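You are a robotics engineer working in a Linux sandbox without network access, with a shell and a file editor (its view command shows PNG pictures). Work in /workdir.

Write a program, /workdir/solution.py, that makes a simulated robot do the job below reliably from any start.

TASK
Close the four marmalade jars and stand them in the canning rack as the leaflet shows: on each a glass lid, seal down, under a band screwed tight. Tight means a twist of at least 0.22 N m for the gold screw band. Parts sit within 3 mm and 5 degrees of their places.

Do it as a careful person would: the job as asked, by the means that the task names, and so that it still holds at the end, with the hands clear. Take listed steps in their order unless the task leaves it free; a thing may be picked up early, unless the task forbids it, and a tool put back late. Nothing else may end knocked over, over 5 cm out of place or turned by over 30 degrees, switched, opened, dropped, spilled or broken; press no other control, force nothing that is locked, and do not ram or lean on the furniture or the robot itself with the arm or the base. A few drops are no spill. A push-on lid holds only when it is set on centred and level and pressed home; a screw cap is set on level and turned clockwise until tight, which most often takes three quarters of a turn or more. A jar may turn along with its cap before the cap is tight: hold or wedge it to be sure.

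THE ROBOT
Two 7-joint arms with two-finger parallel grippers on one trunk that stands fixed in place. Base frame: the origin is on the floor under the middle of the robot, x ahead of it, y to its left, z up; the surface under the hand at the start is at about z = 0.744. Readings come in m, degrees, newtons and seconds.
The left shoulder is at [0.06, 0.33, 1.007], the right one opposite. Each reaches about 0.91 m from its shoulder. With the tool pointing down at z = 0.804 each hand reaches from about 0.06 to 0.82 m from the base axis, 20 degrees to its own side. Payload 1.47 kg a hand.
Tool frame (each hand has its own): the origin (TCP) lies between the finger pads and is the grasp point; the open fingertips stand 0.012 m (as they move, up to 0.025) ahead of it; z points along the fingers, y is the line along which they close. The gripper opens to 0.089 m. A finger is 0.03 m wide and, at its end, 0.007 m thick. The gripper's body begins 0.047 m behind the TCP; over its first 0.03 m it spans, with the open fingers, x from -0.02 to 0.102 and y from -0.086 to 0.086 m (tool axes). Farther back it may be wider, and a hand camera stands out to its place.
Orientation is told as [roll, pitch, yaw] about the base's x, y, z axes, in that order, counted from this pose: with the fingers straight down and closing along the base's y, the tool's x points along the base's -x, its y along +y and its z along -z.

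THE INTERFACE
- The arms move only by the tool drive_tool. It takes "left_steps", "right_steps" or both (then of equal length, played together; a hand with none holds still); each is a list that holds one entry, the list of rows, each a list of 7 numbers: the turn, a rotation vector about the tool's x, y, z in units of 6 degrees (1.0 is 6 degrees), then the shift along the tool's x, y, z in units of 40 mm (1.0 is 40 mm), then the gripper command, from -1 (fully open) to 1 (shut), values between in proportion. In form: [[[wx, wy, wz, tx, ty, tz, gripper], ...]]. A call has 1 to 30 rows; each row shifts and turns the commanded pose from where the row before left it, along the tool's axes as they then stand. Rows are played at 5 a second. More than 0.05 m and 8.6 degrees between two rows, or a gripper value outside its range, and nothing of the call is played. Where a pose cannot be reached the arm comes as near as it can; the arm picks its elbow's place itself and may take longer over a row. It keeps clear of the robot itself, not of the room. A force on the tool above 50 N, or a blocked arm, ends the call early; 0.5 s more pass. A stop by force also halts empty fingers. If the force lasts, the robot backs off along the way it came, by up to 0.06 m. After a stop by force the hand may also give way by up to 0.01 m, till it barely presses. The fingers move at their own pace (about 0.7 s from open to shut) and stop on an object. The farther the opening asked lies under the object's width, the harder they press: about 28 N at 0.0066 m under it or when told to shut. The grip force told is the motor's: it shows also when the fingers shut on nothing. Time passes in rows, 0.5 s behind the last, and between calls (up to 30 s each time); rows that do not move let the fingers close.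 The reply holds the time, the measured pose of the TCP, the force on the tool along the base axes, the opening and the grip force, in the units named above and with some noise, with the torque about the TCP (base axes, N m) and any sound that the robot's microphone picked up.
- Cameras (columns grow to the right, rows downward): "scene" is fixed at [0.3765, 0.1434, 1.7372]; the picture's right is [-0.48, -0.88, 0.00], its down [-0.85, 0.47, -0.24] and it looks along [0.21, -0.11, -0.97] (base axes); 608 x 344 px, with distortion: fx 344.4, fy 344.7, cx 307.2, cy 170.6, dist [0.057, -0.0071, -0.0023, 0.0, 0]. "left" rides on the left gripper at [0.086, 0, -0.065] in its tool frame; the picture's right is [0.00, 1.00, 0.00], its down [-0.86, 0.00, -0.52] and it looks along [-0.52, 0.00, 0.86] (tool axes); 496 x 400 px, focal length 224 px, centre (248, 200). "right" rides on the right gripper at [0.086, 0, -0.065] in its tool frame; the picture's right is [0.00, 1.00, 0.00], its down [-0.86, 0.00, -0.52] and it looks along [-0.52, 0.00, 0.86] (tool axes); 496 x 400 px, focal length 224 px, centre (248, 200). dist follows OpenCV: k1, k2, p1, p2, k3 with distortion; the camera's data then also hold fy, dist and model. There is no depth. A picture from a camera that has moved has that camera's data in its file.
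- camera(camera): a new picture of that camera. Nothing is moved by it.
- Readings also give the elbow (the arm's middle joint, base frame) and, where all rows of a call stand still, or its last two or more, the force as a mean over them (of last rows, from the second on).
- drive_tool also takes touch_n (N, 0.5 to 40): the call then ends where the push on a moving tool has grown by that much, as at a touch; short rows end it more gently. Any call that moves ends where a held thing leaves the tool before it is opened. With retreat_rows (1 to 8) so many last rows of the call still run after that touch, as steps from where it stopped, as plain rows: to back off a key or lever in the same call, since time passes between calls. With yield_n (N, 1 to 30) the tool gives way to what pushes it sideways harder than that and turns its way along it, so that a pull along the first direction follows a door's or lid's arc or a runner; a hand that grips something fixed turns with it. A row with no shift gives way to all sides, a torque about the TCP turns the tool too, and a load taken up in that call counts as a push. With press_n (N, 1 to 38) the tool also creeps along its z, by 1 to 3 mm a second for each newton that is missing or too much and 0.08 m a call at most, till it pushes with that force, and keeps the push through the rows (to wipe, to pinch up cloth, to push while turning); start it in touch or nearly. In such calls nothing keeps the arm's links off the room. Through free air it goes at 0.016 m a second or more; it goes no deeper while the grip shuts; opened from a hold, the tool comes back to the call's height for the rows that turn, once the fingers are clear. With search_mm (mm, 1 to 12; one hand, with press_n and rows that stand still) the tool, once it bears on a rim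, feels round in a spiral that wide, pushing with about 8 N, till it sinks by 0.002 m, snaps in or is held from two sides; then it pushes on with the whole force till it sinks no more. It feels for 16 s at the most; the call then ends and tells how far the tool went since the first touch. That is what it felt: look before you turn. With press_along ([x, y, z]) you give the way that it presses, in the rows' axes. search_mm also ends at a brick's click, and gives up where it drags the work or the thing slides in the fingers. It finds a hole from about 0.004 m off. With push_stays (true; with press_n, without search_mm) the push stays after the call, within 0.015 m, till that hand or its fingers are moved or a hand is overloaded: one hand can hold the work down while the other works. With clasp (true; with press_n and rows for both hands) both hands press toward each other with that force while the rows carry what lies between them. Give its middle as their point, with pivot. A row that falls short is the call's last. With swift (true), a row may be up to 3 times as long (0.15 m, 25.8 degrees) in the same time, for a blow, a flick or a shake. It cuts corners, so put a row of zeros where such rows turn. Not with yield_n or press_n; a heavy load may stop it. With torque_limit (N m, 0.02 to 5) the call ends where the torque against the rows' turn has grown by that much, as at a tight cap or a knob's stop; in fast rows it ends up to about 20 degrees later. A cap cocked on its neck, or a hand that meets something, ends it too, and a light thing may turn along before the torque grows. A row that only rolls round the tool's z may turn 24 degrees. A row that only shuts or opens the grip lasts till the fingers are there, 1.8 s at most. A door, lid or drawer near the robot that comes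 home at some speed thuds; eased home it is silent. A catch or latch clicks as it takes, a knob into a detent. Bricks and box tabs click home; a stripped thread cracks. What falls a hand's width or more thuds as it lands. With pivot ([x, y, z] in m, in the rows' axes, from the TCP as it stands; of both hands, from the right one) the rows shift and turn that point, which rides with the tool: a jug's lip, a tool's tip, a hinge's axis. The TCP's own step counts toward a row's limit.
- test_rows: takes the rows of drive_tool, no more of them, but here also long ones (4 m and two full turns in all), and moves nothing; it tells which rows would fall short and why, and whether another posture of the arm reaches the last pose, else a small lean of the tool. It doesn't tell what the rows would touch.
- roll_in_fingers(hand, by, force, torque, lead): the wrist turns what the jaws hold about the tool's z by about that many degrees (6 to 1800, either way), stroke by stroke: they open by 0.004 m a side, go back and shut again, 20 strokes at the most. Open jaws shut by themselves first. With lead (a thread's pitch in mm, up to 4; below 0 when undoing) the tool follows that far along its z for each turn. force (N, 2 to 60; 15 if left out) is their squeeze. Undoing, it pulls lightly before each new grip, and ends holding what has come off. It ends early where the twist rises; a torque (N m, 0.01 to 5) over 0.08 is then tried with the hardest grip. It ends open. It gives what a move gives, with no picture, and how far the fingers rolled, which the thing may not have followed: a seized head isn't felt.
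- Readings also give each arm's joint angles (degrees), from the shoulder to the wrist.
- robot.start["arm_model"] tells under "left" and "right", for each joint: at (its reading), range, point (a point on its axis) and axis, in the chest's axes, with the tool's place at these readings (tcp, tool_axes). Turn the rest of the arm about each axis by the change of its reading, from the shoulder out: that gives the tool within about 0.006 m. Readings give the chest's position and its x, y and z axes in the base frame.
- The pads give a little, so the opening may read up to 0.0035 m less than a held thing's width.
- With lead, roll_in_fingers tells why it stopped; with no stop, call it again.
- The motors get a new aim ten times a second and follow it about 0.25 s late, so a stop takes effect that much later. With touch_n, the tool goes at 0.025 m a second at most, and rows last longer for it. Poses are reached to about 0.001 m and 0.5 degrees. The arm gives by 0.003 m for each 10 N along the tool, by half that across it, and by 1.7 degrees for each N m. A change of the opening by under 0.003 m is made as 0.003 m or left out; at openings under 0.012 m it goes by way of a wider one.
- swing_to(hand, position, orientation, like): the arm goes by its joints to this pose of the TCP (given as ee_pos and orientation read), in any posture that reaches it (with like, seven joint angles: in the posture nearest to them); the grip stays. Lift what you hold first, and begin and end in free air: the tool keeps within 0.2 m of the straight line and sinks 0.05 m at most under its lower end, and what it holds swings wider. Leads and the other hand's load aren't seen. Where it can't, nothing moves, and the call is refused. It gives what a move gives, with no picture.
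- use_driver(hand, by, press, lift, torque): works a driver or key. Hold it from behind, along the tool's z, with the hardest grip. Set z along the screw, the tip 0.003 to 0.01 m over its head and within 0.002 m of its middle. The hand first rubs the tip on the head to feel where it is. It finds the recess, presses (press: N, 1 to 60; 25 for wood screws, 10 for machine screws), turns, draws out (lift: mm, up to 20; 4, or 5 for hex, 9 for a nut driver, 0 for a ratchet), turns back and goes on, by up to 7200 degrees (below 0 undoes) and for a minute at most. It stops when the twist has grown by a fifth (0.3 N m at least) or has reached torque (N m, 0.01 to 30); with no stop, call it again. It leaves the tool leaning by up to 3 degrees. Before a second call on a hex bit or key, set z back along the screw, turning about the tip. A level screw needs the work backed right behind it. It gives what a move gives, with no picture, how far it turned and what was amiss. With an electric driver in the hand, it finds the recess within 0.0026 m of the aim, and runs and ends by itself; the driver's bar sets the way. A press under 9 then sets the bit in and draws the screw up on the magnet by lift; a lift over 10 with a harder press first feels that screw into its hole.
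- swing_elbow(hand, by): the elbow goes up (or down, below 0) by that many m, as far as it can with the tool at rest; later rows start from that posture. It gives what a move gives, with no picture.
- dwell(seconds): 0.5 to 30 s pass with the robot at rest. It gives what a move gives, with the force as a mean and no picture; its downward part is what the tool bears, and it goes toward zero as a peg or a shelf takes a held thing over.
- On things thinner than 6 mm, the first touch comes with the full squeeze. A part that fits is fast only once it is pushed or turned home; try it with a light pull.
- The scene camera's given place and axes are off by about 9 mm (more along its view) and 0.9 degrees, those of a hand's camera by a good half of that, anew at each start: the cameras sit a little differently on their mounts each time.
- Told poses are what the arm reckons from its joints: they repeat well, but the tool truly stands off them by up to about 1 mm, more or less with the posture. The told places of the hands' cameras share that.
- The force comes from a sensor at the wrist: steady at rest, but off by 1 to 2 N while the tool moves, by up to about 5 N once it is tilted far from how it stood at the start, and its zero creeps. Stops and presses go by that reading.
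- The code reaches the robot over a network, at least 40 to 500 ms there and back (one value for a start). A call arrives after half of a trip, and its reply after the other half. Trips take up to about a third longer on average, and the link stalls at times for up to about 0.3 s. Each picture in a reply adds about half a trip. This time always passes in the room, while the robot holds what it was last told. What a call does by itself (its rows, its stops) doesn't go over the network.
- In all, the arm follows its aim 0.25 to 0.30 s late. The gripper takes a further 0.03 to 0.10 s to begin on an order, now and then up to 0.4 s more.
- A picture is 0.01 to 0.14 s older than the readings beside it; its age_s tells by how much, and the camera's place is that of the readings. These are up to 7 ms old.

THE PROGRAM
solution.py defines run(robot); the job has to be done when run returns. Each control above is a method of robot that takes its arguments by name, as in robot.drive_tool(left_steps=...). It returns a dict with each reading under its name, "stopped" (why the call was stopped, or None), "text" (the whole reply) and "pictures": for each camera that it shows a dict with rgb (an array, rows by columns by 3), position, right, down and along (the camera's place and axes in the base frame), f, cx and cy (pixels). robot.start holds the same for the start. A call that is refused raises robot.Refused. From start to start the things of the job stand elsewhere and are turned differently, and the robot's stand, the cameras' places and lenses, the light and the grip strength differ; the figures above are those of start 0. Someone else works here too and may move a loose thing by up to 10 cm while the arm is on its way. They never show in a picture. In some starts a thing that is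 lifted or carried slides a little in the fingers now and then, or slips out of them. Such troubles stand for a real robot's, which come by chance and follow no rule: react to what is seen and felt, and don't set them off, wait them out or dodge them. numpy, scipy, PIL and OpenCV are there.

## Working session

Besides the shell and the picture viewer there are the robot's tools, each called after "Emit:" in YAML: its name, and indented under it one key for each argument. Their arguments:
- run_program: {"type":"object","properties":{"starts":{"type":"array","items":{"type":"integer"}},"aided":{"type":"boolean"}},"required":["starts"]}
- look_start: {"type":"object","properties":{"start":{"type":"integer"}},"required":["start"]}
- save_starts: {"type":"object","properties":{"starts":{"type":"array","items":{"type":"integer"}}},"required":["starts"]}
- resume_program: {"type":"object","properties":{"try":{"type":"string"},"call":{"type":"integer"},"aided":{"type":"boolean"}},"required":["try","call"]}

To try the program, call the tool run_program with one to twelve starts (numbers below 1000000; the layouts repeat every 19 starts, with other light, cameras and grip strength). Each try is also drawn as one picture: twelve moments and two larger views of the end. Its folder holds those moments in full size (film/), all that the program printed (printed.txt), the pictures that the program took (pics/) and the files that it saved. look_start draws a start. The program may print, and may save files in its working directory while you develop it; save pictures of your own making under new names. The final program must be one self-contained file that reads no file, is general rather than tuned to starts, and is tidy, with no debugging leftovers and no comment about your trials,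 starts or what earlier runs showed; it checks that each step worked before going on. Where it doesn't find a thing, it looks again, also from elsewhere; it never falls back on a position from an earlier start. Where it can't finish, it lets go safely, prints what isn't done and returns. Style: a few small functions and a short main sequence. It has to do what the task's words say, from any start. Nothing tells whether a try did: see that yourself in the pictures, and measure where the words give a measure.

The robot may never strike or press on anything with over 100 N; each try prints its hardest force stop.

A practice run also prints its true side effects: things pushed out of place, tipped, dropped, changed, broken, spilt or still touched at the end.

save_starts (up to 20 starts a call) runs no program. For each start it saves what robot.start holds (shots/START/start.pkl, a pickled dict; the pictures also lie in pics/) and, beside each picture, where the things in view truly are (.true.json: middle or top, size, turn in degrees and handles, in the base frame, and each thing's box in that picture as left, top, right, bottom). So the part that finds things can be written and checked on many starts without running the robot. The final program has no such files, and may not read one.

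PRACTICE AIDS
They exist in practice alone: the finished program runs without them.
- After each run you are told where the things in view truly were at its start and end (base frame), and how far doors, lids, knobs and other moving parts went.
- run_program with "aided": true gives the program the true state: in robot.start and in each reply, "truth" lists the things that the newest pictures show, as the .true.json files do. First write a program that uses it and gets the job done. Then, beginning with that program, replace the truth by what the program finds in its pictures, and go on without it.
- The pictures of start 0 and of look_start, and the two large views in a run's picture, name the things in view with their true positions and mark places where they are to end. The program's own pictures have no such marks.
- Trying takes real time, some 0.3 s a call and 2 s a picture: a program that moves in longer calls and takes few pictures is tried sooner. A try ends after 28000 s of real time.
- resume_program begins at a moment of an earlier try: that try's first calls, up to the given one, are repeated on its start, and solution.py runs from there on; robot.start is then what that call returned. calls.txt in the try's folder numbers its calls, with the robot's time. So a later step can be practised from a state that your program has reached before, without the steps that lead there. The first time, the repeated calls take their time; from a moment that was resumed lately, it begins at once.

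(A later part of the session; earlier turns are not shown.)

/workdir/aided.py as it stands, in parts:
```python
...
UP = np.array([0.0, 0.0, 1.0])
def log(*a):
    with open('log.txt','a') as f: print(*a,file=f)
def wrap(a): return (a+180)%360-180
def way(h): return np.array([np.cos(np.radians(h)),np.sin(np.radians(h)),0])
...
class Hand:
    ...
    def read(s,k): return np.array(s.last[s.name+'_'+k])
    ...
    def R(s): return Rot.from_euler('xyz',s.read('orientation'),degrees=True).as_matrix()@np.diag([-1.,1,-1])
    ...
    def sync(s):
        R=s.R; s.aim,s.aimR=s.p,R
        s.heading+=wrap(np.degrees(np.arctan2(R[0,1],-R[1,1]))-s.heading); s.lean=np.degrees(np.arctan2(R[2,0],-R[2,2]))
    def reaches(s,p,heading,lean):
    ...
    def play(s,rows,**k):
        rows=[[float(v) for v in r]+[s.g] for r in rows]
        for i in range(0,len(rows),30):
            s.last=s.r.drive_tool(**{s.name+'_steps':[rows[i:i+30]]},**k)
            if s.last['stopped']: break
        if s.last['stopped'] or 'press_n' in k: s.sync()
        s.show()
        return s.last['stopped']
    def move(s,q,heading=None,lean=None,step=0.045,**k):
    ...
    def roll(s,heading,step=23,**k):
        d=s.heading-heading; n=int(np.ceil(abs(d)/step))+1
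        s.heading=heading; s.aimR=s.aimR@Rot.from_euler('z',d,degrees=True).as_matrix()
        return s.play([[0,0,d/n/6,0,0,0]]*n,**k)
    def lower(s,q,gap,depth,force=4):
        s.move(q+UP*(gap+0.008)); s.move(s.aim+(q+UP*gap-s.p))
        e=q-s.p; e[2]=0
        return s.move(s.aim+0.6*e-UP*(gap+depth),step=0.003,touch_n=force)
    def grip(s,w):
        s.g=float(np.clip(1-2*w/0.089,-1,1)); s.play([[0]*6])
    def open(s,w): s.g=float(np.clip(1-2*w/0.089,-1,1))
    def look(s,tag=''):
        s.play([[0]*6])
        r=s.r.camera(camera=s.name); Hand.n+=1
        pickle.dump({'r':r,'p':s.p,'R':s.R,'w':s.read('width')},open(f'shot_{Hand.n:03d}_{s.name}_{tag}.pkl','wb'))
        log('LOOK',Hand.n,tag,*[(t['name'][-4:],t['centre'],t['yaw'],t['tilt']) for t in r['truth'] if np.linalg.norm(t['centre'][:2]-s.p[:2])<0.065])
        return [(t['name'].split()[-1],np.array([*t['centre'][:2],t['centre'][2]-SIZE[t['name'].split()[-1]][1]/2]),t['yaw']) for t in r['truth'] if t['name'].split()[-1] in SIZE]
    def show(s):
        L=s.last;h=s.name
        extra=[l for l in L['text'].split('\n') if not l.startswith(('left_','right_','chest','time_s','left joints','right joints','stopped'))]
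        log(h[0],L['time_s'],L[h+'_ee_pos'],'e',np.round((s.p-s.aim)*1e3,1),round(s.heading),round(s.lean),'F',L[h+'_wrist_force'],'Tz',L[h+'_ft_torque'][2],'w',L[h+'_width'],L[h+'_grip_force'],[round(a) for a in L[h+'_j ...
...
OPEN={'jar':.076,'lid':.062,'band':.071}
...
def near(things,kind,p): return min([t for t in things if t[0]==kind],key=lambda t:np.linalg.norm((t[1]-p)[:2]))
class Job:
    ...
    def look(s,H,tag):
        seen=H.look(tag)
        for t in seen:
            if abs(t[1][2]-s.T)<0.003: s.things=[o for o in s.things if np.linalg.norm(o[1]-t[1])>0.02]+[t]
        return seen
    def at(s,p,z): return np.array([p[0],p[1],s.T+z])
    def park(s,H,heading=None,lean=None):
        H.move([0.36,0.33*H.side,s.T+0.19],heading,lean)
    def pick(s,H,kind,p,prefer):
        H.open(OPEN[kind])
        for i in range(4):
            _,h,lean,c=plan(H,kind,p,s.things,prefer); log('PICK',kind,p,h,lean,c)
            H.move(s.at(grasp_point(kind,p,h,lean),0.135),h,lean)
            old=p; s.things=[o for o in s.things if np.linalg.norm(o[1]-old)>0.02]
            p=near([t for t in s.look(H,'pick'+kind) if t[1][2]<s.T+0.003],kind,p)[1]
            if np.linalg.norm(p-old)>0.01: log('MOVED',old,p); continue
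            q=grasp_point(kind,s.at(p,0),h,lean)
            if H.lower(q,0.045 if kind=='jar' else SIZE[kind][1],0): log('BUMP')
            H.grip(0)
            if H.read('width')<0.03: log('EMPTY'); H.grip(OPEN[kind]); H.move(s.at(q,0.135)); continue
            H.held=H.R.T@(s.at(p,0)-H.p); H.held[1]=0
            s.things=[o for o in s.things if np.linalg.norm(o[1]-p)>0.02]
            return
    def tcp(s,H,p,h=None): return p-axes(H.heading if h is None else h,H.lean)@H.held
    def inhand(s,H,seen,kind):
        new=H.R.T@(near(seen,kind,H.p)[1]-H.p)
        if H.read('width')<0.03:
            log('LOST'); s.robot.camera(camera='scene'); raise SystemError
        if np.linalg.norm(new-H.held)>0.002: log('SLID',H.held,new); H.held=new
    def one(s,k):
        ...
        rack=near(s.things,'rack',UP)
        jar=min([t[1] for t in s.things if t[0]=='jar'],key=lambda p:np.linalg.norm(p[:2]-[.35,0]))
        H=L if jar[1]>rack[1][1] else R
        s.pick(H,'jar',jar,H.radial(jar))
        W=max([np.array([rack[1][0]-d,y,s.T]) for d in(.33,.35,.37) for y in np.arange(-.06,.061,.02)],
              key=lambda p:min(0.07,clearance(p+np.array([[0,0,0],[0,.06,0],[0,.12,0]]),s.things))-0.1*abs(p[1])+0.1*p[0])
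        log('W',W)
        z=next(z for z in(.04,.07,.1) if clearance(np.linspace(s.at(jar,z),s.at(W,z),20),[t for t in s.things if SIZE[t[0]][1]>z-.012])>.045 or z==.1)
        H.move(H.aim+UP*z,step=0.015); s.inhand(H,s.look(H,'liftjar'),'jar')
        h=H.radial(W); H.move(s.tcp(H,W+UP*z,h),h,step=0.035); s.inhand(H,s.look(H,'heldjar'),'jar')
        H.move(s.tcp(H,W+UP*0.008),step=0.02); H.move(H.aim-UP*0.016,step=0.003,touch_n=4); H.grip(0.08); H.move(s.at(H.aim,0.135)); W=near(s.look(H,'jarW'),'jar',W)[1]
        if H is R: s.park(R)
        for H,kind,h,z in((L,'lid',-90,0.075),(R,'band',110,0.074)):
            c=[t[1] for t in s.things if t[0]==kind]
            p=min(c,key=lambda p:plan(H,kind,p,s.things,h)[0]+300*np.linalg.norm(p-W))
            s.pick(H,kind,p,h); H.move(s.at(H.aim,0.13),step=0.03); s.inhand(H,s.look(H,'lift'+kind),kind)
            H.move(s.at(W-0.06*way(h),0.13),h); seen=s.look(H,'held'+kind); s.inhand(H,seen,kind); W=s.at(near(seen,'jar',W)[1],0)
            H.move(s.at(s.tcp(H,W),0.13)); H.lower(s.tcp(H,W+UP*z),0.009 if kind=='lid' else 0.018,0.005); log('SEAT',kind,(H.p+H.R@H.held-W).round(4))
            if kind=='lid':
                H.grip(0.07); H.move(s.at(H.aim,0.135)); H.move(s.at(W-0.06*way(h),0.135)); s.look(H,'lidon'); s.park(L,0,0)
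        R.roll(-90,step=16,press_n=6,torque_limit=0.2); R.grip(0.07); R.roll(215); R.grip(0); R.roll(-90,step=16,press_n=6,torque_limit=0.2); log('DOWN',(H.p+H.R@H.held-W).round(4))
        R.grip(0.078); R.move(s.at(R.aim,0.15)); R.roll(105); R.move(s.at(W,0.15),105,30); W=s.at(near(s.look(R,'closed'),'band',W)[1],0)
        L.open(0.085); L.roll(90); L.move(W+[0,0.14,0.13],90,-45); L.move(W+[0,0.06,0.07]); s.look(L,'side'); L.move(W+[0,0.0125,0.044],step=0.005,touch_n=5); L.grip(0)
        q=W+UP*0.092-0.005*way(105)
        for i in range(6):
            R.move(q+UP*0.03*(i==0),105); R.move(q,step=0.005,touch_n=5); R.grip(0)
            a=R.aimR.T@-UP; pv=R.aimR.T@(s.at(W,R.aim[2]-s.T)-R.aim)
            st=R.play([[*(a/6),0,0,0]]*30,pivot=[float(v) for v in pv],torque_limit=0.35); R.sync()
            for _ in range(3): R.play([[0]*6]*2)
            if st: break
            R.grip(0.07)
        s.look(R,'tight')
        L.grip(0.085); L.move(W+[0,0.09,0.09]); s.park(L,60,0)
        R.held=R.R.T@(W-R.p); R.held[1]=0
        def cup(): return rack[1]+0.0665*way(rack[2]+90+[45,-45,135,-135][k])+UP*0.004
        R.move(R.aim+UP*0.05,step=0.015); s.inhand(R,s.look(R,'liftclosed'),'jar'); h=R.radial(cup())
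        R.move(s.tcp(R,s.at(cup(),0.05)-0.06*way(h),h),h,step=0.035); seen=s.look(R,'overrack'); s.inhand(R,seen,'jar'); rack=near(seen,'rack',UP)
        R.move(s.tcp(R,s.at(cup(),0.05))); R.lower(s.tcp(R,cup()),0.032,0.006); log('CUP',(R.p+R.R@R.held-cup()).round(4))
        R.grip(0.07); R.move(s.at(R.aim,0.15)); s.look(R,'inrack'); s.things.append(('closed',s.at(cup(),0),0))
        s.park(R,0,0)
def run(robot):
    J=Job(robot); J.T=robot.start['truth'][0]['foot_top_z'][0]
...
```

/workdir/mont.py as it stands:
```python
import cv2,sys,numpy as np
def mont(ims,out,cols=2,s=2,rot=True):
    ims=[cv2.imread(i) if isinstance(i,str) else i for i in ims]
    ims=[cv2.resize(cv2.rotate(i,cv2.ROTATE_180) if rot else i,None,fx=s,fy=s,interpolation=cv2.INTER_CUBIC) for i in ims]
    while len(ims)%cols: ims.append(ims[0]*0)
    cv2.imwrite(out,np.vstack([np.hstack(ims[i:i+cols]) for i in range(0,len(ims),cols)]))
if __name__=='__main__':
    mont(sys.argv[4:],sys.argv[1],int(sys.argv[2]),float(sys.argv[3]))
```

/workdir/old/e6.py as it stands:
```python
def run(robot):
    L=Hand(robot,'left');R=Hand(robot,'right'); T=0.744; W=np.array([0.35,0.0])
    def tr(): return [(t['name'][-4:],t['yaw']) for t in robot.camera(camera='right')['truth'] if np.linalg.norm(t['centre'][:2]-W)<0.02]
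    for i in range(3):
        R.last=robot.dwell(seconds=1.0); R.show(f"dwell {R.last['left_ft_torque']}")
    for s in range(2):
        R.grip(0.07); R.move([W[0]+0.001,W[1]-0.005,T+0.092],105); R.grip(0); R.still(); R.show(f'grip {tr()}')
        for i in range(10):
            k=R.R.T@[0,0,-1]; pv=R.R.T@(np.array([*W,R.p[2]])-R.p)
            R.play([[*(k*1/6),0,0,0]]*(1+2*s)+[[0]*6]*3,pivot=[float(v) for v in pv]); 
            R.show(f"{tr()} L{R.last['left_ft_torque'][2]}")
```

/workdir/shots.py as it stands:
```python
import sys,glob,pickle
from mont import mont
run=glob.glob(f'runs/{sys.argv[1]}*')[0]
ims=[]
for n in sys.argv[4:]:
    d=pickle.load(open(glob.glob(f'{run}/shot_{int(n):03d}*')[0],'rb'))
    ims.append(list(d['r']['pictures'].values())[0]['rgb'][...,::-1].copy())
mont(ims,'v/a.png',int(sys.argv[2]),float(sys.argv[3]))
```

Emit:
run_program:
  starts: [1]
  aided: true

```text
start 1: the program ran to its end; ended at 179 s after 133 calls; force stops 0; side effects: none; picture: runs/009_start1/film.png
truly, at the start (base frame, m): canning rack middle [0.709, -0.073, 0.761], turned -99.0 degrees; marmalade jar middle [0.892, 0.177, 0.773], turned -118.0 degrees; glass jar lid middle [0.516, -0.003, 0.74], turned -103.0 degrees; marmalade jar middle [0.77, 0.107, 0.773], turned -125.0 degrees; glass jar lid middle [0.669, 0.104, 0.74], turned -114.0 degrees; marmalade jar middle [0.719, -0.259, 0.773], turned -89.0 degrees; glass jar lid middle [0.569, 0.07, 0.74], turned -85.0 degrees; marmalade jar middle [0.704, -0.354, 0.773], turned -87.0 degrees; glass jar lid middle [0.683, 0.235, 0.74], turned -64.0 degrees; gold screw band middle [0.501, -0.097, 0.744], turned -102.0 degrees; gold screw band middle [0.611, -0.228, 0.744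], turned -107.0 degrees; gold screw band middle [0.59, -0.369, 0.744], turned -89.0 degrees; gold screw band middle [0.476, -0.181, 0.744], turned -85.0 degrees
truly, at the end (base frame, m): canning rack middle [0.709, -0.073, 0.761], turned -99.0 degrees; marmalade jar middle [0.892, 0.177, 0.773], turned -118.0 degrees; glass jar lid middle [0.378, 0.003, 0.815], turned -164.0 degrees; marmalade jar middle [0.378, 0.004, 0.773], turned 155.0 degrees; glass jar lid middle [0.669, 0.104, 0.74], turned -114.0 degrees; marmalade jar middle [0.719, -0.259, 0.773], turned -89.0 degrees; glass jar lid middle [0.569, 0.07, 0.74], turned -85.0 degrees; marmalade jar middle [0.704, -0.354, 0.773], turned -87.0 degrees; glass jar lid middle [0.683, 0.235, 0.74], turned -64.0 degrees; gold screw band middle [0.501, -0.097, 0.744], turned -102.0 degrees; gold screw band middle [0.611, -0.228, 0.744], turned -107.0 degrees; gold screw band middle [0.59, -0.369, 0.744], turned -89.0 degrees; gold screw band middle [0.378, 0.004, 0.813], turned 130.0 degrees
```

```bash
cd /workdir; ./L 170 | grep -v '^[lr] ' | grep -v 'cal\|lift\|pick\|side' | head -70
```

```text
PICK jar [0.77  0.107 0.733] -17.436695843918656 30 0.021136189288328944
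W [3.79000000e-01 1.38777878e-17 7.33000000e-01]
LOOK 15 heldjar (' jar', [0.378, 0.0, 0.844], -153.0, 0)
LOOK 16 jarW (' jar', [0.379, 0.0, 0.773], -153.0, 0)
PICK lid [ 0.516 -0.003  0.733] -81.1392790621698 0 0.01555233852235921
LOOK 19 heldlid (' lid', [0.378, 0.061, 0.844], -112.0, 0) (' jar', [0.379, 0.0, 0.773], -153.0, 0)
SEAT lid [0.0012 0.0004 0.0776]
LOOK 20 lidon (' lid', [0.379, -0.001, 0.815], -112.0, 0) (' jar', [0.379, 0.0, 0.773], -153.0, 0)
PICK band [ 0.476 -0.181  0.733] 109.70615692172797 0 0.027251934075569025
LOOK 23 heldband (' lid', [0.379, -0.001, 0.815], -112.0, 0) (' jar', [0.379, 0.0, 0.773], -153.0, 0) ('band', [0.399, -0.056, 0.85], -85.0, 0)
SEAT band [-0.0004 -0.0003  0.0695]
DOWN [0.0008 0.0026 0.0606]
LOOK 24 closed (' lid', [0.38, 0.003, 0.815], -162.0, 0) (' jar', [0.38, 0.004, 0.773], 157.0, 0) ('band', [0.38, 0.004, 0.813], 133.0, 0)
LOOK 26 tight (' lid', [0.378, 0.003, 0.815], -163.0, 0) (' jar', [0.379, 0.003, 0.773], 156.0, 0) ('band', [0.379, 0.003, 0.813], 131.0, 0)
LOST
```

```bash
cd /workdir; ./L 150 | sed -n '/PICK band/,$p' | sed 's/, /,/g'
```

```text
PICK band [ 0.476 -0.181  0.733] 109.70615692172797 0 0.027251934075569025
r 104.9 [0.476,-0.1802,0.8687] e [0.  0.8 0.7] 110 0 F [0.1,-0.2,0.0] Tz 0.01 w 0.0708 0.1 [118,-52,-87,127,-57,71,-50]  
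r 105.8 [0.4757,-0.1803,0.8686] e [-0.3  0.7  0.6] 110 0 F [0.2,0.0,-0.1] Tz 0.01 w 0.0708 0.1 [118,-52,-87,127,-57,70,-49]  
LOOK 21 pickband ('band',[0.476,-0.181,0.744],-85.0,0)
r 107.5 [0.4756,-0.1804,0.7878] e [-0.4  0.6  0.2] 110 0 F [0.3,0.0,0.0] Tz 0.01 w 0.0708 0.2 [124,-55,-100,129,-66,62,-46]  
r 108.3 [0.4761,-0.1803,0.7803] e [-0.3  1.3  0.9] 110 0 F [-0.1,0.0,0.1] Tz 0.01 w 0.0708 0.2 [125,-55,-101,129,-67,61,-45]  
r 110.6 [0.4757,-0.1807,0.7576] e [-0.6  1.3  0.2] 110 0 F [-0.1,0.2,-0.1] Tz 0.0 w 0.0708 0.0 [126,-57,-104,129,-70,60,-44]  
r 112.6 [0.4756,-0.1807,0.7577] e [-0.7  1.3  0.3] 110 0 F [0.2,0.3,0.0] Tz 0.01 w 0.0549 27.6 [126,-57,-104,129,-70,60,-44]  
r 114.5 [0.4756,-0.1811,0.8638] e [-0.7  0.9  0.8] 110 0 F [0.2,0.1,-0.5] Tz 0.0 w 0.0549 27.8 [118,-52,-88,127,-57,69,-50]  
r 115.3 [0.4757,-0.181,0.8635] e [-0.6  1.   0.5] 110 0 F [0.2,-0.1,-0.4] Tz 0.0 w 0.0549 27.5 [118,-52,-88,127,-57,69,-50]  
LOOK 22 liftband ('band',[0.476,-0.181,0.85],-85.0,0)
r 117.4 [0.3992,-0.0556,0.8636] e [-0.3  0.8  0.6] 110 0 F [0.3,-0.1,-0.4] Tz 0.0 w 0.0549 27.3 [136,-48,-88,129,-54,66,-32]  
r 118.3 [0.3992,-0.0558,0.8637] e [-0.3  0.6  0.7] 110 0 F [0.1,-0.1,-0.5] Tz 0.0 w 0.0549 27.5 [136,-48,-88,129,-54,66,-32]  
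LOOK 23 heldband (' lid',[0.379,-0.001,0.815],-112.0,0) (' jar',[0.379,0.0,0.773],-153.0,0) ('band',[0.399,-0.056,0.85],-85.0,0)
r 120.0 [0.378,0.001,0.8638] e [-0.8  0.5  0.8] 110 0 F [0.2,-0.2,-0.3] Tz 0.01 w 0.0549 27.6 [148,-46,-92,124,-52,66,-27]  
r 120.8 [0.3782,0.0012,0.8591] e [-0.6  0.7  1.4] 110 0 F [0.2,0.0,-0.2] Tz 0.01 w 0.0549 28.1 [149,-46,-93,124,-53,65,-27]  
r 121.7 [0.3784,0.0001,0.8487] e [-1.   0.3  0.4] 110 0 F [0.1,-0.1,-0.2] Tz 0.01 w 0.0549 27.7 [149,-47,-94,125,-54,64,-26]  
r 124.2 [0.3784,0.0001,0.8272] e [0. 0. 0.] 110 0 F [0.3,-0.7,0.3] Tz 0.01 w 0.0549 27.7 [151,-48,-98,126,-56,61,-25] row 8 (right hand): th
SEAT band [-0.0004 -0.0003  0.0695]
r 127.6 [0.3796,0.0018,0.8254] e [0. 0. 0.] -90 0 F [0.3,0.1,4.7] Tz 0.03 w 0.0549 27.8 [172,-18,-125,129,-23,42,152]  
r 129.3 [0.3796,0.0019,0.8254] e [0.  0.1 0. ] -90 0 F [0.1,0.0,-0.1] Tz 0.0 w 0.07 0.1 [172,-18,-125,129,-23,43,152]  
r 132.9 [0.3785,0.0004,0.8222] e [-1.1 -1.4 -3.2] 215 0 F [0.2,0.3,0.0] Tz 0.0 w 0.07 0.0 [150,-67,-90,124,-71,76,-123]  
r 134.5 [0.3783,0.0008,0.8221] e [-1.3 -1.  -3.3] 215 0 F [-0.2,0.4,-0.2] Tz 0.01 w 0.0557 27.9 [150,-67,-91,124,-71,76,-123]  
r 139.5 [0.3798,0.0019,0.8183] e [0. 0. 0.] -90 0 F [1.0,0.6,6.1] Tz 0.01 w 0.0552 26.0 [170,-21,-123,129,-26,42,155]  
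DOWN [0.0008 0.0026 0.0606]
r 141.4 [0.3799,0.0017,0.8183] e [ 0.1 -0.2  0. ] -90 0 F [0.2,0.1,-0.2] Tz 0.01 w 0.0781 0.0 [170,-21,-123,129,-26,42,155]  
r 142.8 [0.3781,0.0011,0.881] e [-1.7 -0.8 -2. ] -90 0 F [0.0,0.2,-0.3] Tz 0.02 w 0.0781 0.0 [157,-13,-109,127,-15,50,147]  
r 145.5 [0.3787,0.0012,0.8808] e [-1.1 -0.7 -2.2] 105 0 F [0.1,0.2,-0.1] Tz 0.0 w 0.0781 0.0 [148,-52,-88,122,-55,72,-20]  
r 147.4 [0.378,-0.0012,0.8806] e [-1.  -1.2 -2.4] 105 30 F [0.3,0.0,-0.1] Tz 0.05 w 0.0781 0.1 [129,-72,-86,135,-60,52,-28]  
r 148.3 [0.3781,-0.0013,0.8805] e [-0.9 -1.3 -2.5] 105 30 F [0.3,-0.1,-0.2] Tz 0.04 w 0.0781 0.0 [129,-71,-86,135,-60,52,-28]  
LOOK 24 closed (' lid',[0.38,0.003,0.815],-162.0,0) (' jar',[0.38,0.004,0.773],157.0,0) ('band',[0.38,0.004,0.813],133.0,0)
l 150.2 [0.3593,0.3293,0.9229] e [-0.7 -0.7 -0.1] 90 0 F [-0.2,0.0,0.3] Tz 0.0 w 0.0843 0.0 [41,-40,-38,152,-26,64,113]  
l 152.4 [0.3789,0.1434,0.8632] e [-1.1 -0.6  0.2] 90 -45 F [-0.1,-1.6,-0.2] Tz 0.01 w 0.0843 0.1 [85,-43,-80,159,6,24,91]  
l 154.1 [0.3796,0.0632,0.803] e [-0.4 -0.8  0. ] 90 -45 F [-0.1,-1.5,0.0] Tz 0.0 w 0.0843 0.0 [121,-45,-102,156,12,2,88]  
l 155.0 [0.3795,0.0633,0.8032] e [-0.5 -0.7  0.2] 90 -45 F [-0.1,-1.5,0.0] Tz 0.0 w 0.0843 0.0 [121,-45,-101,156,12,2,88]  
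LOOK 25 side (' lid',[0.38,0.003,0.815],-162.0,0) (' jar',[0.38,0.004,0.773],157.0,0) ('band',[0.38,0.004,0.813],133.0,0)
l 158.0 [0.3794,0.0158,0.7782] e [-0.6 -0.7  1.2] 90 -45 F [-0.1,-1.6,-0.3] Tz 0.0 w 0.0843 0.1 [138,-49,-110,151,14,-6,88]  
l 159.8 [0.3798,0.0161,0.7783] e [-0.2 -0.4  1.3] 90 -45 F [1.7,-1.5,3.3] Tz 0.01 w 0.056 28.2 [138,-49,-110,151,14,-6,88]  
r 160.7 [0.3802,-0.0022,0.8523] e [-1.1 -1.4 -2.7] 105 30 F [0.4,-0.2,0.0] Tz 0.05 w 0.0781 0.2 [130,-72,-91,135,-63,49,-29]  
r 162.8 [0.3798,-0.0017,0.8229] e [-1.5 -0.9 -2.1] 105 30 F [0.4,0.1,0.1] Tz 0.06 w 0.0781 0.0 [131,-73,-96,135,-67,47,-28]  
r 164.6 [0.3802,-0.0019,0.8232] e [-1.1 -1.1 -1.8] 105 30 F [0.5,0.1,2.8] Tz 0.17 w 0.0568 27.7 [131,-73,-96,135,-67,46,-28]  
r 166.1 [0.3798,-0.0022,0.8232] e [0. 0. 0.] 103 30 F [0.5,-0.3,1.3] Tz 0.02 w 0.0568 28.4 [130,-72,-96,136,-68,45,-26] row 4 (right hand): 
r 167.1 [0.3797,-0.0022,0.8232] e [-0.1  0.   0. ] 103 30 F [-0.3,-0.3,0.4] Tz -0.04 w 0.0568 27.8 [130,-72,-96,136,-68,45,-26]  
r 168.2 [0.3799,-0.0022,0.8232] e [0.1 0.  0. ] 103 30 F [-0.6,-0.6,0.4] Tz -0.03 w 0.0568 27.1 [130,-72,-96,136,-68,45,-26]  
r 169.2 [0.3798,-0.0021,0.8232] e [0.  0.1 0. ] 103 30 F [0.3,0.0,-0.1] Tz -0.03 w 0.0568 27.7 [130,-72,-96,136,-68,45,-26]  
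r 170.1 [0.3798,-0.0021,0.8232] e [0.  0.1 0. ] 103 30 F [-0.4,-0.8,0.4] Tz 0.01 w 0.0568 27.5 [130,-72,-96,136,-68,45,-26]  
LOOK 26 tight (' lid',[0.378,0.003,0.815],-163.0,0) (' jar',[0.379,0.003,0.773],156.0,0) ('band',[0.379,0.003,0.813],131.0,0)
l 171.4 [0.379,0.0157,0.7783] e [-1.  -0.8  1.3] 90 -45 F [-0.3,-1.6,-0.2] Tz 0.02 w 0.0851 0.0 [138,-49,-110,151,14,-6,88]  
l 173.1 [0.3796,0.0936,0.8241] e [-0.4 -0.4  1.1] 90 -45 F [-0.2,-1.8,-0.2] Tz 0.01 w 0.0851 0.1 [108,-42,-93,158,12,10,87]  
l 175.5 [0.3623,0.3295,0.9225] e [ 2.3 -0.5 -0.5] 60 0 F [-0.3,-0.2,0.1] Tz 0.0 w 0.0851 0.0 [49,-43,-44,151,-31,66,86]  
r 177.2 [0.3798,-0.0018,0.8737] e [0. 0. 0.] 103 30 F [0.4,-0.1,-0.1] Tz 0.04 w 0.0339 3.1 [128,-70,-88,136,-61,50,-26] row 6 (right hand): 
r 178.1 [0.3798,-0.0018,0.8737] e [0. 0. 0.] 103 30 F [0.5,-0.1,-0.1] Tz 0.05 w 0.0 21.5 [128,-70,-88,136,-61,50,-26]  
LOOK 27 liftclosed (' lid',[0.378,0.003,0.815],-164.0,0) (' jar',[0.378,0.004,0.773],155.0,0) ('band',[0.378,0.004,0.813],130.0,0)
LOST
```

```bash
cd /workdir; python3 shots.py 009 4 0.9 1 2 3 4 5 6 13 19 20 23 26 27
python3 - <<'EOF'
s=open('aided.py').read()
s=s.replace("""        if s.last['stopped'] or 'press_n' in k: s.sync()
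        s.show()
""","""        s.show(); s.sync()
""")
s=s.replace("s.heading+=wrap(np.degrees(np.arctan2(R[0,1],-R[1,1]))-s.heading); s.lean=np.degrees(np.arctan2(R[2,0],-R[2,2]))",
"s.heading+=wrap(np.degrees(np.arctan2(R[0,1],-R[1,1]))-s.heading); s.lean=getattr(s,'lean',0)")
s=s.replace("""        R.move(R.aim+UP*0.05,step=0.015); s.inhand(R,s.look(R,'liftclosed'),'jar'); h""","""        for i in range(3):
            R.move(R.aim+UP*0.05,step=0.015); seen=s.look(R,'liftclosed')
            if R.read('width')>0.04: break
            log('SLIPPED'); R.grip(0.078); W=s.at(near(seen,'band',W)[1],0); R.lower(W+UP*0.092-0.005*way(R.heading),0.03,0); R.grip(0); R.held=R.R.T@(W-R.p); R.held[1]=0
        s.inhand(R,seen,'jar'); h""")
s=s.replace("""            for _ in range(3): R.play([[0]*6]*2)
            if st: break
""","""            for _ in range(10 if st else 0):
                R.play([[*(a/6),0,0,0]],pivot=[float(v) for v in pv]); tq=(R.read('ft_torque')[2]-R.last['left_ft_torque'][2])/2; log('TQ',tq)
                if tq>0.45: break
            if st: break
""")
s=s.replace("""            s.things=[o for o in s.things if np.linalg.norm(o[1]-p)>0.02]
            return""","""            s.things=[o for o in s.things if np.linalg.norm(o[1]-p)>0.02]
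            H.move(H.aim+UP*0.04,step=0.015)
            if H.read('width')<0.04: log('SLIPPED'); H.grip(OPEN[kind]); H.move(s.at(q,0.135)); continue
            return""")
s=s.replace("H.move(H.aim+UP*z,step=0.015); s.inhand","H.move(H.aim+UP*(z-0.04),step=0.015); s.inhand")
s=s.replace("R.grip(0.07); R.roll(215); R.grip(0);","R.grip(0.07); R.roll(215); R.move(W+UP*0.099); R.grip(0);")
open('aided.py','w').write(s)
EOF
cp aided.py solution.py
```

```text
(no output)
```

View /workdir/v/a.png

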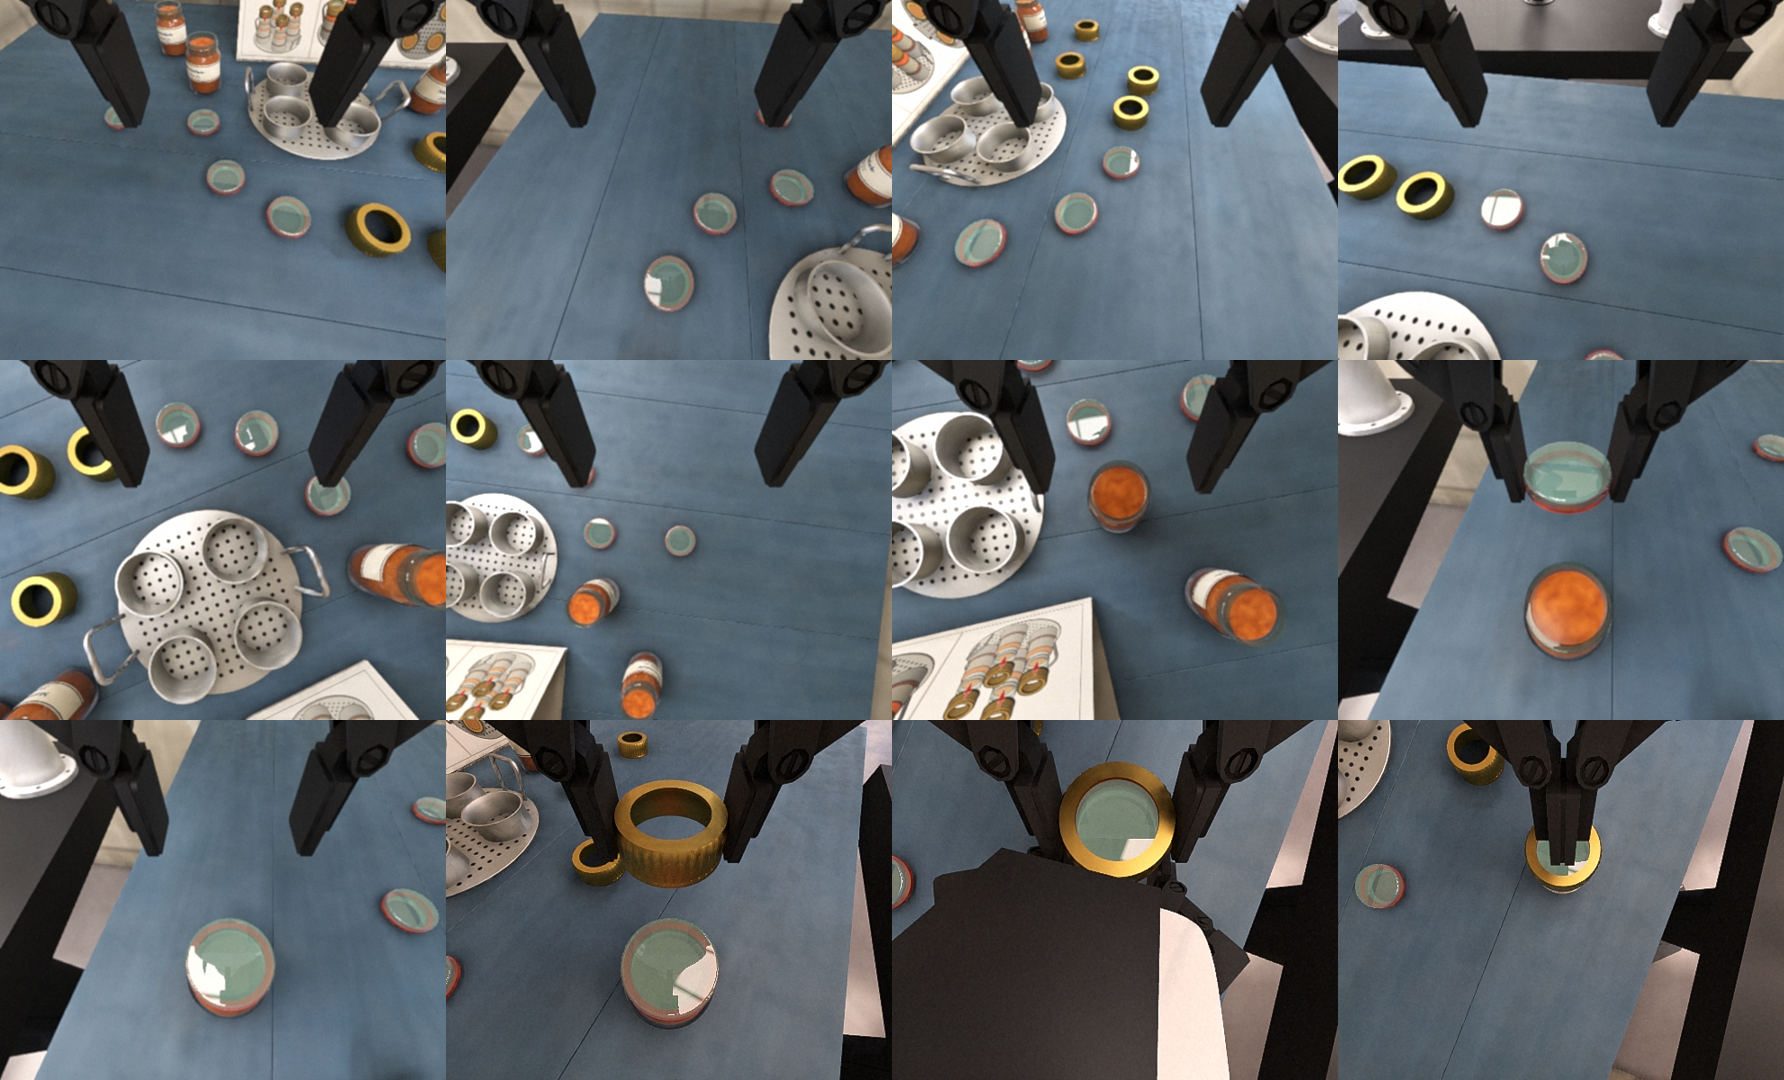

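Emit:
run_program:
  starts: [1,2,3,15]
  aided: true

```text
start 1: the program crashed; ended at 206 s after 151 calls; force stops 0; side effects: none; picture: runs/010_start1/film.png
truly, at the start (base frame, m): canning rack middle [0.709, -0.073, 0.761], turned -99.0 degrees; marmalade jar middle [0.892, 0.177, 0.773], turned -118.0 degrees; glass jar lid middle [0.516, -0.003, 0.74], turned -103.0 degrees; marmalade jar middle [0.77, 0.107, 0.773], turned -125.0 degrees; glass jar lid middle [0.669, 0.104, 0.74], turned -114.0 degrees; marmalade jar middle [0.719, -0.259, 0.773], turned -89.0 degrees; glass jar lid middle [0.569, 0.07, 0.74], turned -85.0 degrees; marmalade jar middle [0.704, -0.354, 0.773], turned -87.0 degrees; glass jar lid middle [0.683, 0.235, 0.74], turned -64.0 degrees; gold screw band middle [0.501, -0.097, 0.744], turned -102.0 degrees; gold screw band middle [0.611, -0.228, 0.744], turned -107.0 degrees; gold screw band middle [0.59, -0.369, 0.744], turned -89.0 degrees; gold screw band middle [0.476, -0.181, 0.744], turned -85.0 degrees
truly, at the end (base frame, m): canning rack middle [0.709, -0.073, 0.761], turned -99.0 degrees; marmalade jar middle [0.892, 0.177, 0.773], turned -118.0 degrees; glass jar lid middle [0.763, -0.034, 0.819], turned 124.0 degrees; marmalade jar middle [0.762, -0.034, 0.777], turned 79.0 degrees; glass jar lid middle [0.669, 0.104, 0.74], turned -114.0 degrees; marmalade jar middle [0.719, -0.259, 0.773], turned -89.0 degrees; glass jar lid middle [0.569, 0.07, 0.74], turned -85.0 degrees; marmalade jar middle [0.704, -0.354, 0.773], turned -87.0 degrees; glass jar lid middle [0.683, 0.235, 0.74], turned -64.0 degrees; gold screw band middle [0.501, -0.097, 0.744], turned -102.0 degrees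; gold screw band middle [0.611, -0.228, 0.744], turned -107.0 degrees; gold screw band middle [0.59, -0.369, 0.744], turned -89.0 degrees; gold screw band middle [0.762, -0.034, 0.817], turned 51.0 degrees
Traceback (most recent call last):
  File "solution.py", line 189, in run
    for k in range(4): J.one(k)
                       ~~~~~^^^
  File "solution.py", line 134, in one
    s.pick(H,'jar',jar,H.radial(jar))
    ~~~~~~^^^^^^^^^^^^^^^^^^^^^^^^^^^
  File "solution.py", line 109, in pick
    _,h,lean,c=plan(H,kind,p,s.things,prefer); log('PICK',kind,p,h,lean,c)
    ^^^^^^^^^^
TypeError: cannot unpack non-iterable NoneType object

start 2: the program crashed; ended at 578 s after 375 calls; force stops 0; side effects: none; picture: runs/010_start2/film.png
truly, at the start (base frame, m): canning rack middle [0.691, 0.004, 0.76], turned -89.0 degrees; marmalade jar middle [0.759, 0.308, 0.773], turned -135.0 degrees; glass jar lid middle [0.518, 0.033, 0.74], turned -74.0 degrees; marmalade jar middle [0.727, 0.181, 0.773], turned -93.0 degrees; glass jar lid middle [0.642, 0.19, 0.74], turned -56.0 degrees; marmalade jar middle [0.786, -0.173, 0.773], turned -58.0 degrees; glass jar lid middle [0.527, 0.118, 0.74], turned -94.0 degrees; marmalade jar middle [0.753, -0.31, 0.773], turned -83.0 degrees; glass jar lid middle [0.646, 0.313, 0.74], turned -63.0 degrees; gold screw band middle [0.481, -0.05, 0.744], turned -89.0 degrees; gold screw band middle [0.67, -0.171, 0.744], turned -79.0 degrees; gold screw band middle [0.601, -0.255, 0.744], turned -101.0 degrees; gold screw band middle [0.459, -0.131, 0.744], turned -100.0 degrees
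truly, at the end (base frame, m): canning rack middle [0.684, 0.022, 0.76], turned -97.0 degrees; marmalade jar middle [0.759, 0.308, 0.773], turned -135.0 degrees; glass jar lid middle [0.644, 0.075, 0.819], turned 89.0 degrees; marmalade jar middle [0.737, 0.063, 0.777], turned 102.0 degrees; glass jar lid middle [0.725, -0.029, 0.819], turned 168.0 degrees; marmalade jar middle [0.726, -0.03, 0.777], turned 172.0 degrees; glass jar lid middle [0.737, 0.063, 0.819], turned 128.0 degrees; marmalade jar middle [0.643, 0.075, 0.777], turned 154.0 degrees; glass jar lid middle [0.646, 0.313, 0.74], turned -63.0 degrees; gold screw band middle [0.737, 0.063, 0.817], turned 47.0 degrees; gold screw band middle [0.67, -0.171, 0.744], turned -79.0 degrees; gold screw band middle [0.643, 0.075, 0.817], turned 37.0 degrees; gold screw band middle [0.726, -0.03, 0.817], turned 25.0 degrees
Traceback (most recent call last):
  File "solution.py", line 189, in run
    for k in range(4): J.one(k)
                       ~~~~~^^^
  File "solution.py", line 134, in one
    s.pick(H,'jar',jar,H.radial(jar))
    ~~~~~~^^^^^^^^^^^^^^^^^^^^^^^^^^^
  File "solution.py", line 109, in pick
    _,h,lean,c=plan(H,kind,p,s.things,prefer); log('PICK',kind,p,h,lean,c)
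    ^^^^^^^^^^
TypeError: cannot unpack non-iterable NoneType object

start 3: the program crashed; ended at 500 s after 373 calls; force stops 0; side effects: none; picture: runs/010_start3/film.png
truly, at the start (base frame, m): canning rack middle [0.683, -0.048, 0.76], turned -85.0 degrees; marmalade jar middle [0.779, 0.241, 0.772], turned -73.0 degrees; glass jar lid middle [0.516, -0.006, 0.739], turned -110.0 degrees; marmalade jar middle [0.691, 0.157, 0.772], turned -107.0 degrees; glass jar lid middle [0.566, 0.14, 0.739], turned -106.0 degrees; marmalade jar middle [0.699, -0.222, 0.772], turned -100.0 degrees; glass jar lid middle [0.401, -0.035, 0.739], turned -85.0 degrees; marmalade jar middle [0.712, -0.338, 0.772], turned -84.0 degrees; glass jar lid middle [0.599, 0.21, 0.739], turned -87.0 degrees; gold screw band middle [0.479, -0.086, 0.743], turned -81.0 degrees; gold screw band middle [0.577, -0.219, 0.743], turned -89.0 degrees; gold screw band middle [0.587, -0.3, 0.743], turned -111.0 degrees; gold screw band middle [0.473, -0.227, 0.743], turned -92.0 degrees
truly, at the end (base frame, m): canning rack middle [0.683, -0.048, 0.76], turned -85.0 degrees; marmalade jar middle [0.632, -0.005, 0.776], turned 164.0 degrees; glass jar lid middle [0.516, -0.006, 0.739], turned -110.0 degrees; marmalade jar middle [0.727, 0.003, 0.776], turned 85.0 degrees; glass jar lid middle [0.733, -0.091, 0.818], turned 126.0 degrees; marmalade jar middle [0.734, -0.091, 0.776], turned 135.0 degrees; glass jar lid middle [0.727, 0.003, 0.818], turned 117.0 degrees; marmalade jar middle [0.712, -0.338, 0.772], turned -84.0 degrees; glass jar lid middle [0.632, -0.005, 0.818], turned 144.0 degrees; gold screw band middle [0.727, 0.003, 0.816], turned 29.0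 degrees; gold screw band middle [0.632, -0.005, 0.816], turned 59.0 degrees; gold screw band middle [0.587, -0.3, 0.743], turned -111.0 degrees; gold screw band middle [0.734, -0.091, 0.816], turned 47.0 degrees
Traceback (most recent call last):
  File "solution.py", line 189, in run
    for k in range(4): J.one(k)
                       ~~~~~^^^
  File "solution.py", line 134, in one
    s.pick(H,'jar',jar,H.radial(jar))
    ~~~~~~^^^^^^^^^^^^^^^^^^^^^^^^^^^
  File "solution.py", line 109, in pick
    _,h,lean,c=plan(H,kind,p,s.things,prefer); log('PICK',kind,p,h,lean,c)
    ^^^^^^^^^^
TypeError: cannot unpack non-iterable NoneType object

start 15: the program crashed; ended at 381 s after 273 calls; force stops 0; side effects: none; picture: runs/010_start15/film.png
truly, at the start (base frame, m): canning rack middle [0.74, -0.055, 0.766], turned -88.0 degrees; marmalade jar middle [0.775, 0.22, 0.778], turned -98.0 degrees; glass jar lid middle [0.572, -0.033, 0.745], turned -105.0 degrees; marmalade jar middle [0.8, 0.127, 0.778], turned -93.0 degrees; glass jar lid middle [0.707, 0.111, 0.745], turned -74.0 degrees; marmalade jar middle [0.82, -0.226, 0.778], turned -71.0 degrees; glass jar lid middle [0.584, 0.148, 0.745], turned -103.0 degrees; marmalade jar middle [0.863, -0.36, 0.778], turned -44.0 degrees; glass jar lid middle [0.651, 0.232, 0.745], turned -85.0 degrees; gold screw band middle [0.569, -0.119, 0.749], turned -93.0 degrees; gold screw band middle [0.723, -0.236, 0.749], turned -92.0 degrees; gold screw band middle [0.603, -0.285, 0.749], turned -54.0 degrees; gold screw band middle [0.587, -0.198, 0.749], turned -85.0 degrees
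truly, at the end (base frame, m): canning rack middle [0.74, -0.055, 0.766], turned -88.0 degrees; marmalade jar middle [0.789, -0.101, 0.782], turned 123.0 degrees; glass jar lid middle [0.572, -0.033, 0.745], turned -105.0 degrees; marmalade jar middle [0.786, -0.007, 0.782], turned 138.0 degrees; glass jar lid middle [0.789, -0.101, 0.824], turned 157.0 degrees; marmalade jar middle [0.82, -0.226, 0.778], turned -71.0 degrees; glass jar lid middle [0.786, -0.007, 0.824], turned 128.0 degrees; marmalade jar middle [0.863, -0.36, 0.778], turned -44.0 degrees; glass jar lid middle [0.651, 0.232, 0.745], turned -85.0 degrees; gold screw band middle [0.569, -0.119, 0.749], turned -93.0 degrees; gold screw band middle [0.723, -0.236, 0.749], turned -92.0 degrees; gold screw band middle [0.789, -0.101, 0.822], turned 77.0 degrees; gold screw band middle [0.786, -0.007, 0.822], turned 55.0 degrees
Traceback (most recent call last):
  File "solution.py", line 189, in run
    for k in range(4): J.one(k)
                       ~~~~~^^^
  File "solution.py", line 134, in one
    s.pick(H,'jar',jar,H.radial(jar))
    ~~~~~~^^^^^^^^^^^^^^^^^^^^^^^^^^^
  File "solution.py", line 109, in pick
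    _,h,lean,c=plan(H,kind,p,s.things,prefer); log('PICK',kind,p,h,lean,c)
    ^^^^^^^^^^
TypeError: cannot unpack non-iterable NoneType object
```

```bash
cd /workdir; for d in $(ls -d runs/* | tail -4); do echo == $d; grep -v '^[lr] \|^LOOK\|^PICK\|^W' $d/log.txt | cut -c1-120 | tr '\n' ';'; tail -3 $d/printed.txt; done
```

```text
== runs/010_start1
SEAT lid [ 0.0003 -0.0006  0.0773];SEAT band [ 0.0001 -0.      0.0739];DOWN [-0.0005  0.0022  0.0711];TQ 0.32;TQ 0.44499999999999995;TQ 0.575;CUP [-0.0015 -0.0002 -0.0002];MOVED [0.378 0.006 0.733] [ 0.719 -0.259  0.733];    _,h,lean,c=plan(H,kind,p,s.things,prefer); log('PICK',kind,p,h,lean,c)
    ^^^^^^^^^^
TypeError: cannot unpack non-iterable NoneType object
== runs/010_start15
SEAT lid [ 0.     -0.0002  0.077 ];SEAT band [-0.0008  0.0003  0.0739];DOWN [0.0009 0.0013 0.0715];TQ 0.2;TQ 0.36;TQ 0.5700000000000001;CUP [ 0.001  -0.0006 -0.0008];MOVED [0.411 0.002 0.738] [0.775 0.22  0.738];SEAT lid [ 0.     -0.0003  0.0763];EMPTY;MOVED [ 0.603 -0.285  0.738] [ 0.581 -0.195  0.738];SEAT band [0.0001 0.0003 0.0737];DOWN [ 0.0005 -0.0003  0.071 ];TQ 0.19;TQ 0.525;CUP [-0.0001 -0.0004 -0.0004];MOVED [0.411 0.002 0.738] [ 0.82  -0.226  0.738];    _,h,lean,c=plan(H,kind,p,s.things,prefer); log('PICK',kind,p,h,lean,c)
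    ^^^^^^^^^^
TypeError: cannot unpack non-iterable NoneType object
== runs/010_start2
SEAT lid [0.0001 0.     0.0768];SEAT band [ 0.0008 -0.0004  0.0736];DOWN [-0.0004  0.0008  0.0715];TQ 0.095;TQ 0.43;TQ 0.585;CUP [0.0007 0.0008 0.0003];MOVED [0.359 0.003 0.733] [ 0.786 -0.173  0.733];SEAT lid [ 0.0004 -0.0012  0.076 ];SEAT band [ 0.0002 -0.0009  0.0738];DOWN [-0.0001  0.0012  0.0712];TQ 0.155;TQ 0.38;TQ 0.55;CUP [0.0006 0.0008 0.0009];MOVED [0.36  0.    0.733] [ 0.753 -0.31   0.733];SEAT lid [0.0006 0.0002 0.0767];SEAT band [0.0007 0.0007 0.0739];DOWN [ 0.0001 -0.0004  0.0711];TQ 0.145;TQ 0.41500000000000004;TQ 0.535;CUP [-0.0003  0.0005  0.0003];MOVED [0.355 0.002 0.733] [0.759 0.308 0.733];    _,h,lean,c=plan(H,kind,p,s.things,prefer); log('PICK',kind,p,h,lean,c)
    ^^^^^^^^^^
TypeError: cannot unpack non-iterable NoneType object
== runs/010_start3
SEAT lid [-0.0003  0.0003  0.0771];SEAT band [ 0.0006 -0.0007  0.0737];DOWN [0.0009 0.001  0.0719];TQ 0.215;TQ 0.365;TQ 0.48;CUP [ 0.0008  0.0002 -0.0006];MOVED [0.314 0.002 0.732] [ 0.699 -0.222  0.732];SEAT lid [ 0.0003 -0.0011  0.0762];SEAT band [-0.0009 -0.0002  0.074 ];DOWN [0.0009 0.0006 0.0713];TQ -0.035;TQ 0.36;TQ 0.45999999999999996;CUP [-0.0003 -0.0009 -0.0002];MOVED [0.353 0.    0.732] [0.779 0.241 0.732];SEAT lid [-0.      0.0003  0.0768];SEAT band [-0.0002  0.0014  0.0738];DOWN [0.0003 0.0003 0.0721];TQ 0.30000000000000004;TQ 0.32;TQ 0.495;CUP [ 0.0012  0.0003 -0.0001];MOVED [0.354 0.002 0.732] [ 0.712 -0.338  0.732];    _,h,lean,c=plan(H,kind,p,s.things,prefer); log('PICK',kind,p,h,lean,c)
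    ^^^^^^^^^^
TypeError: cannot unpack non-iterable NoneType object
```

```bash
cd /workdir; python3 - <<'EOF'
import pickle,glob
last=None
for f in sorted(glob.glob('runs/010_start2/shot_*')):
    d=pickle.load(open(f,'rb'))
    t=[(t['centre'],t['yaw']) for t in d['r']['truth'] if 'rack' in t['name']]
    if t and t!=last: print(f[16:],t); last=t
EOF
grep -B9 EMPTY runs/010_start15/log.txt | cut -c1-120; for d in runs/010*; do grep -h "row " $d/log.txt | sed 's/.*hand): //' | cut -c1-150| sort | uniq -c; done
python3 - <<'EOF'
s=open('aided.py').read()
s=s.replace("        s.park(R,0,0)\n","        s.things=[t for t in s.things if t[1][0]>0.45 or t[0]!='jar']\n        s.park(R,0,0)\n")
open('aided.py','w').write(s)
EOF
cp aided.py solution.py
```

```text
shot_001_left_cal.pkl [([0.691, 0.004, 0.76], -89.0)]
shot_033_right_heldjar.pkl [([0.683, 0.024, 0.76], -98.0)]
shot_046_right_overrack.pkl [([0.684, 0.022, 0.76], -97.0)]
l 266.5 [0.3773, 0.2376, 0.9089] e [ 17.3 -92.4 -19.1] 0 0 F [0.2, -0.7, 0.2] Tz -0.01 w 0.0705 0.1 [67, -35, -48, 149, 
PICK band [ 0.603 -0.285  0.738] 109.73744334801012 0 0.033749856274282244
r 270.4 [0.6029, -0.2851, 0.8733] e [-0.1 -0.1  0.3] 110 0 F [0.3, -0.1, -0.3] Tz 0.0 w 0.0697 0.1 [139, -31, -126, 106,
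r 271.3 [0.6028, -0.285, 0.8734] e [-0.1  0.1  0.1] 109 0 F [0.2, 0.1, -0.2] Tz 0.0 w 0.0697 0.0 [139, -31, -126, 106, -
LOOK 39 pickband ('band', [0.603, -0.285, 0.749], -54.0, 0)
r 272.9 [0.6027, -0.285, 0.7922] e [-0.3  0.  -0.4] 109 0 F [0.5, 0.2, 0.0] Tz 0.01 w 0.0697 0.0 [143, -38, -133, 109, -
r 273.8 [0.6032, -0.2845, 0.7852] e [0.2 0.5 0.6] 110 0 F [0.6, 0.1, -0.1] Tz 0.0 w 0.0697 0.0 [143, -39, -134, 109, -38
r 276.0 [0.6034, -0.285, 0.7628] e [ 0.3 -0.2 -0.4] 110 0 F [0.4, -0.1, -0.1] Tz 0.02 w 0.0697 0.1 [145, -42, -135, 108,
r 277.5 [0.6031, -0.2853, 0.7629] e [-0.3 -0.3  0.1] 110 0 F [0.3, 0.2, 0.0] Tz 0.0 w 0.0 23.0 [144, -42, -135, 108, -40
EMPTY
      1 the force on the tool changed by as much as was asked; the commanded 
      1 the force on the tool changed by as much as was asked; the commanded  
      2 the force on the tool changed by as much as was asked; the commanded p 
      1 the torque grew by the amount asked; the commanded pose is now the me 
      1 the arm was blocked (forearm on something outside); the commanded pos ['the left forearm leant on something, up to 30 N', 'stops so far: 2']
      1 the arm was blocked (forearm on something outside); the commanded pos ['the left forearm leant on something, up to 39 N', 'stops so far: 3']
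      1 the arm was blocked (forearm on something outside); the commanded pose ['the left forearm leant on something, up to 46 N', 'stops so far: 1']
      1 the force on the tool changed by as much as was asked; the commanded  ['stops so far: 2']
      1 the force on the tool changed by as much as was asked; the commanded  ['stops so far: 3']
      1 the force on the tool changed by as much as was asked; the commanded ['stops so far: 2']
      1 the force on the tool changed by as much as was asked; the commanded ['stops so far: 3']
      2 the force on the tool changed by as much as was asked; the commanded p ['stops so far: 1']
      2 the force on the tool changed by as much as was asked; the commanded p ['stops so far: 2']
      1 the torque grew by the amount asked; the commanded pose is now the me ['stops so far: 2']
      1 the torque grew by the amount asked; the commanded pose is now the me ['stops so far: 3']
      3 the force on the tool changed by as much as was asked; the commanded 
      5 the force on the tool changed by as much as was asked; the commanded  
      4 the force on the tool changed by as much as was asked; the commanded p 
      1 the torque grew by the amount asked; the commanded pose is now the m 
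      2 the torque grew by the amount asked; the commanded pose is now the me 
      3 the force on the tool changed by as much as was asked; the commanded 
      3 the force on the tool changed by as much as was asked; the commanded  
      6 the force on the tool changed by as much as was asked; the commanded p 
      1 the torque grew by the amount asked; the commanded pose is now the m 
      2 the torque grew by the amount asked; the commanded pose is now the me 
```

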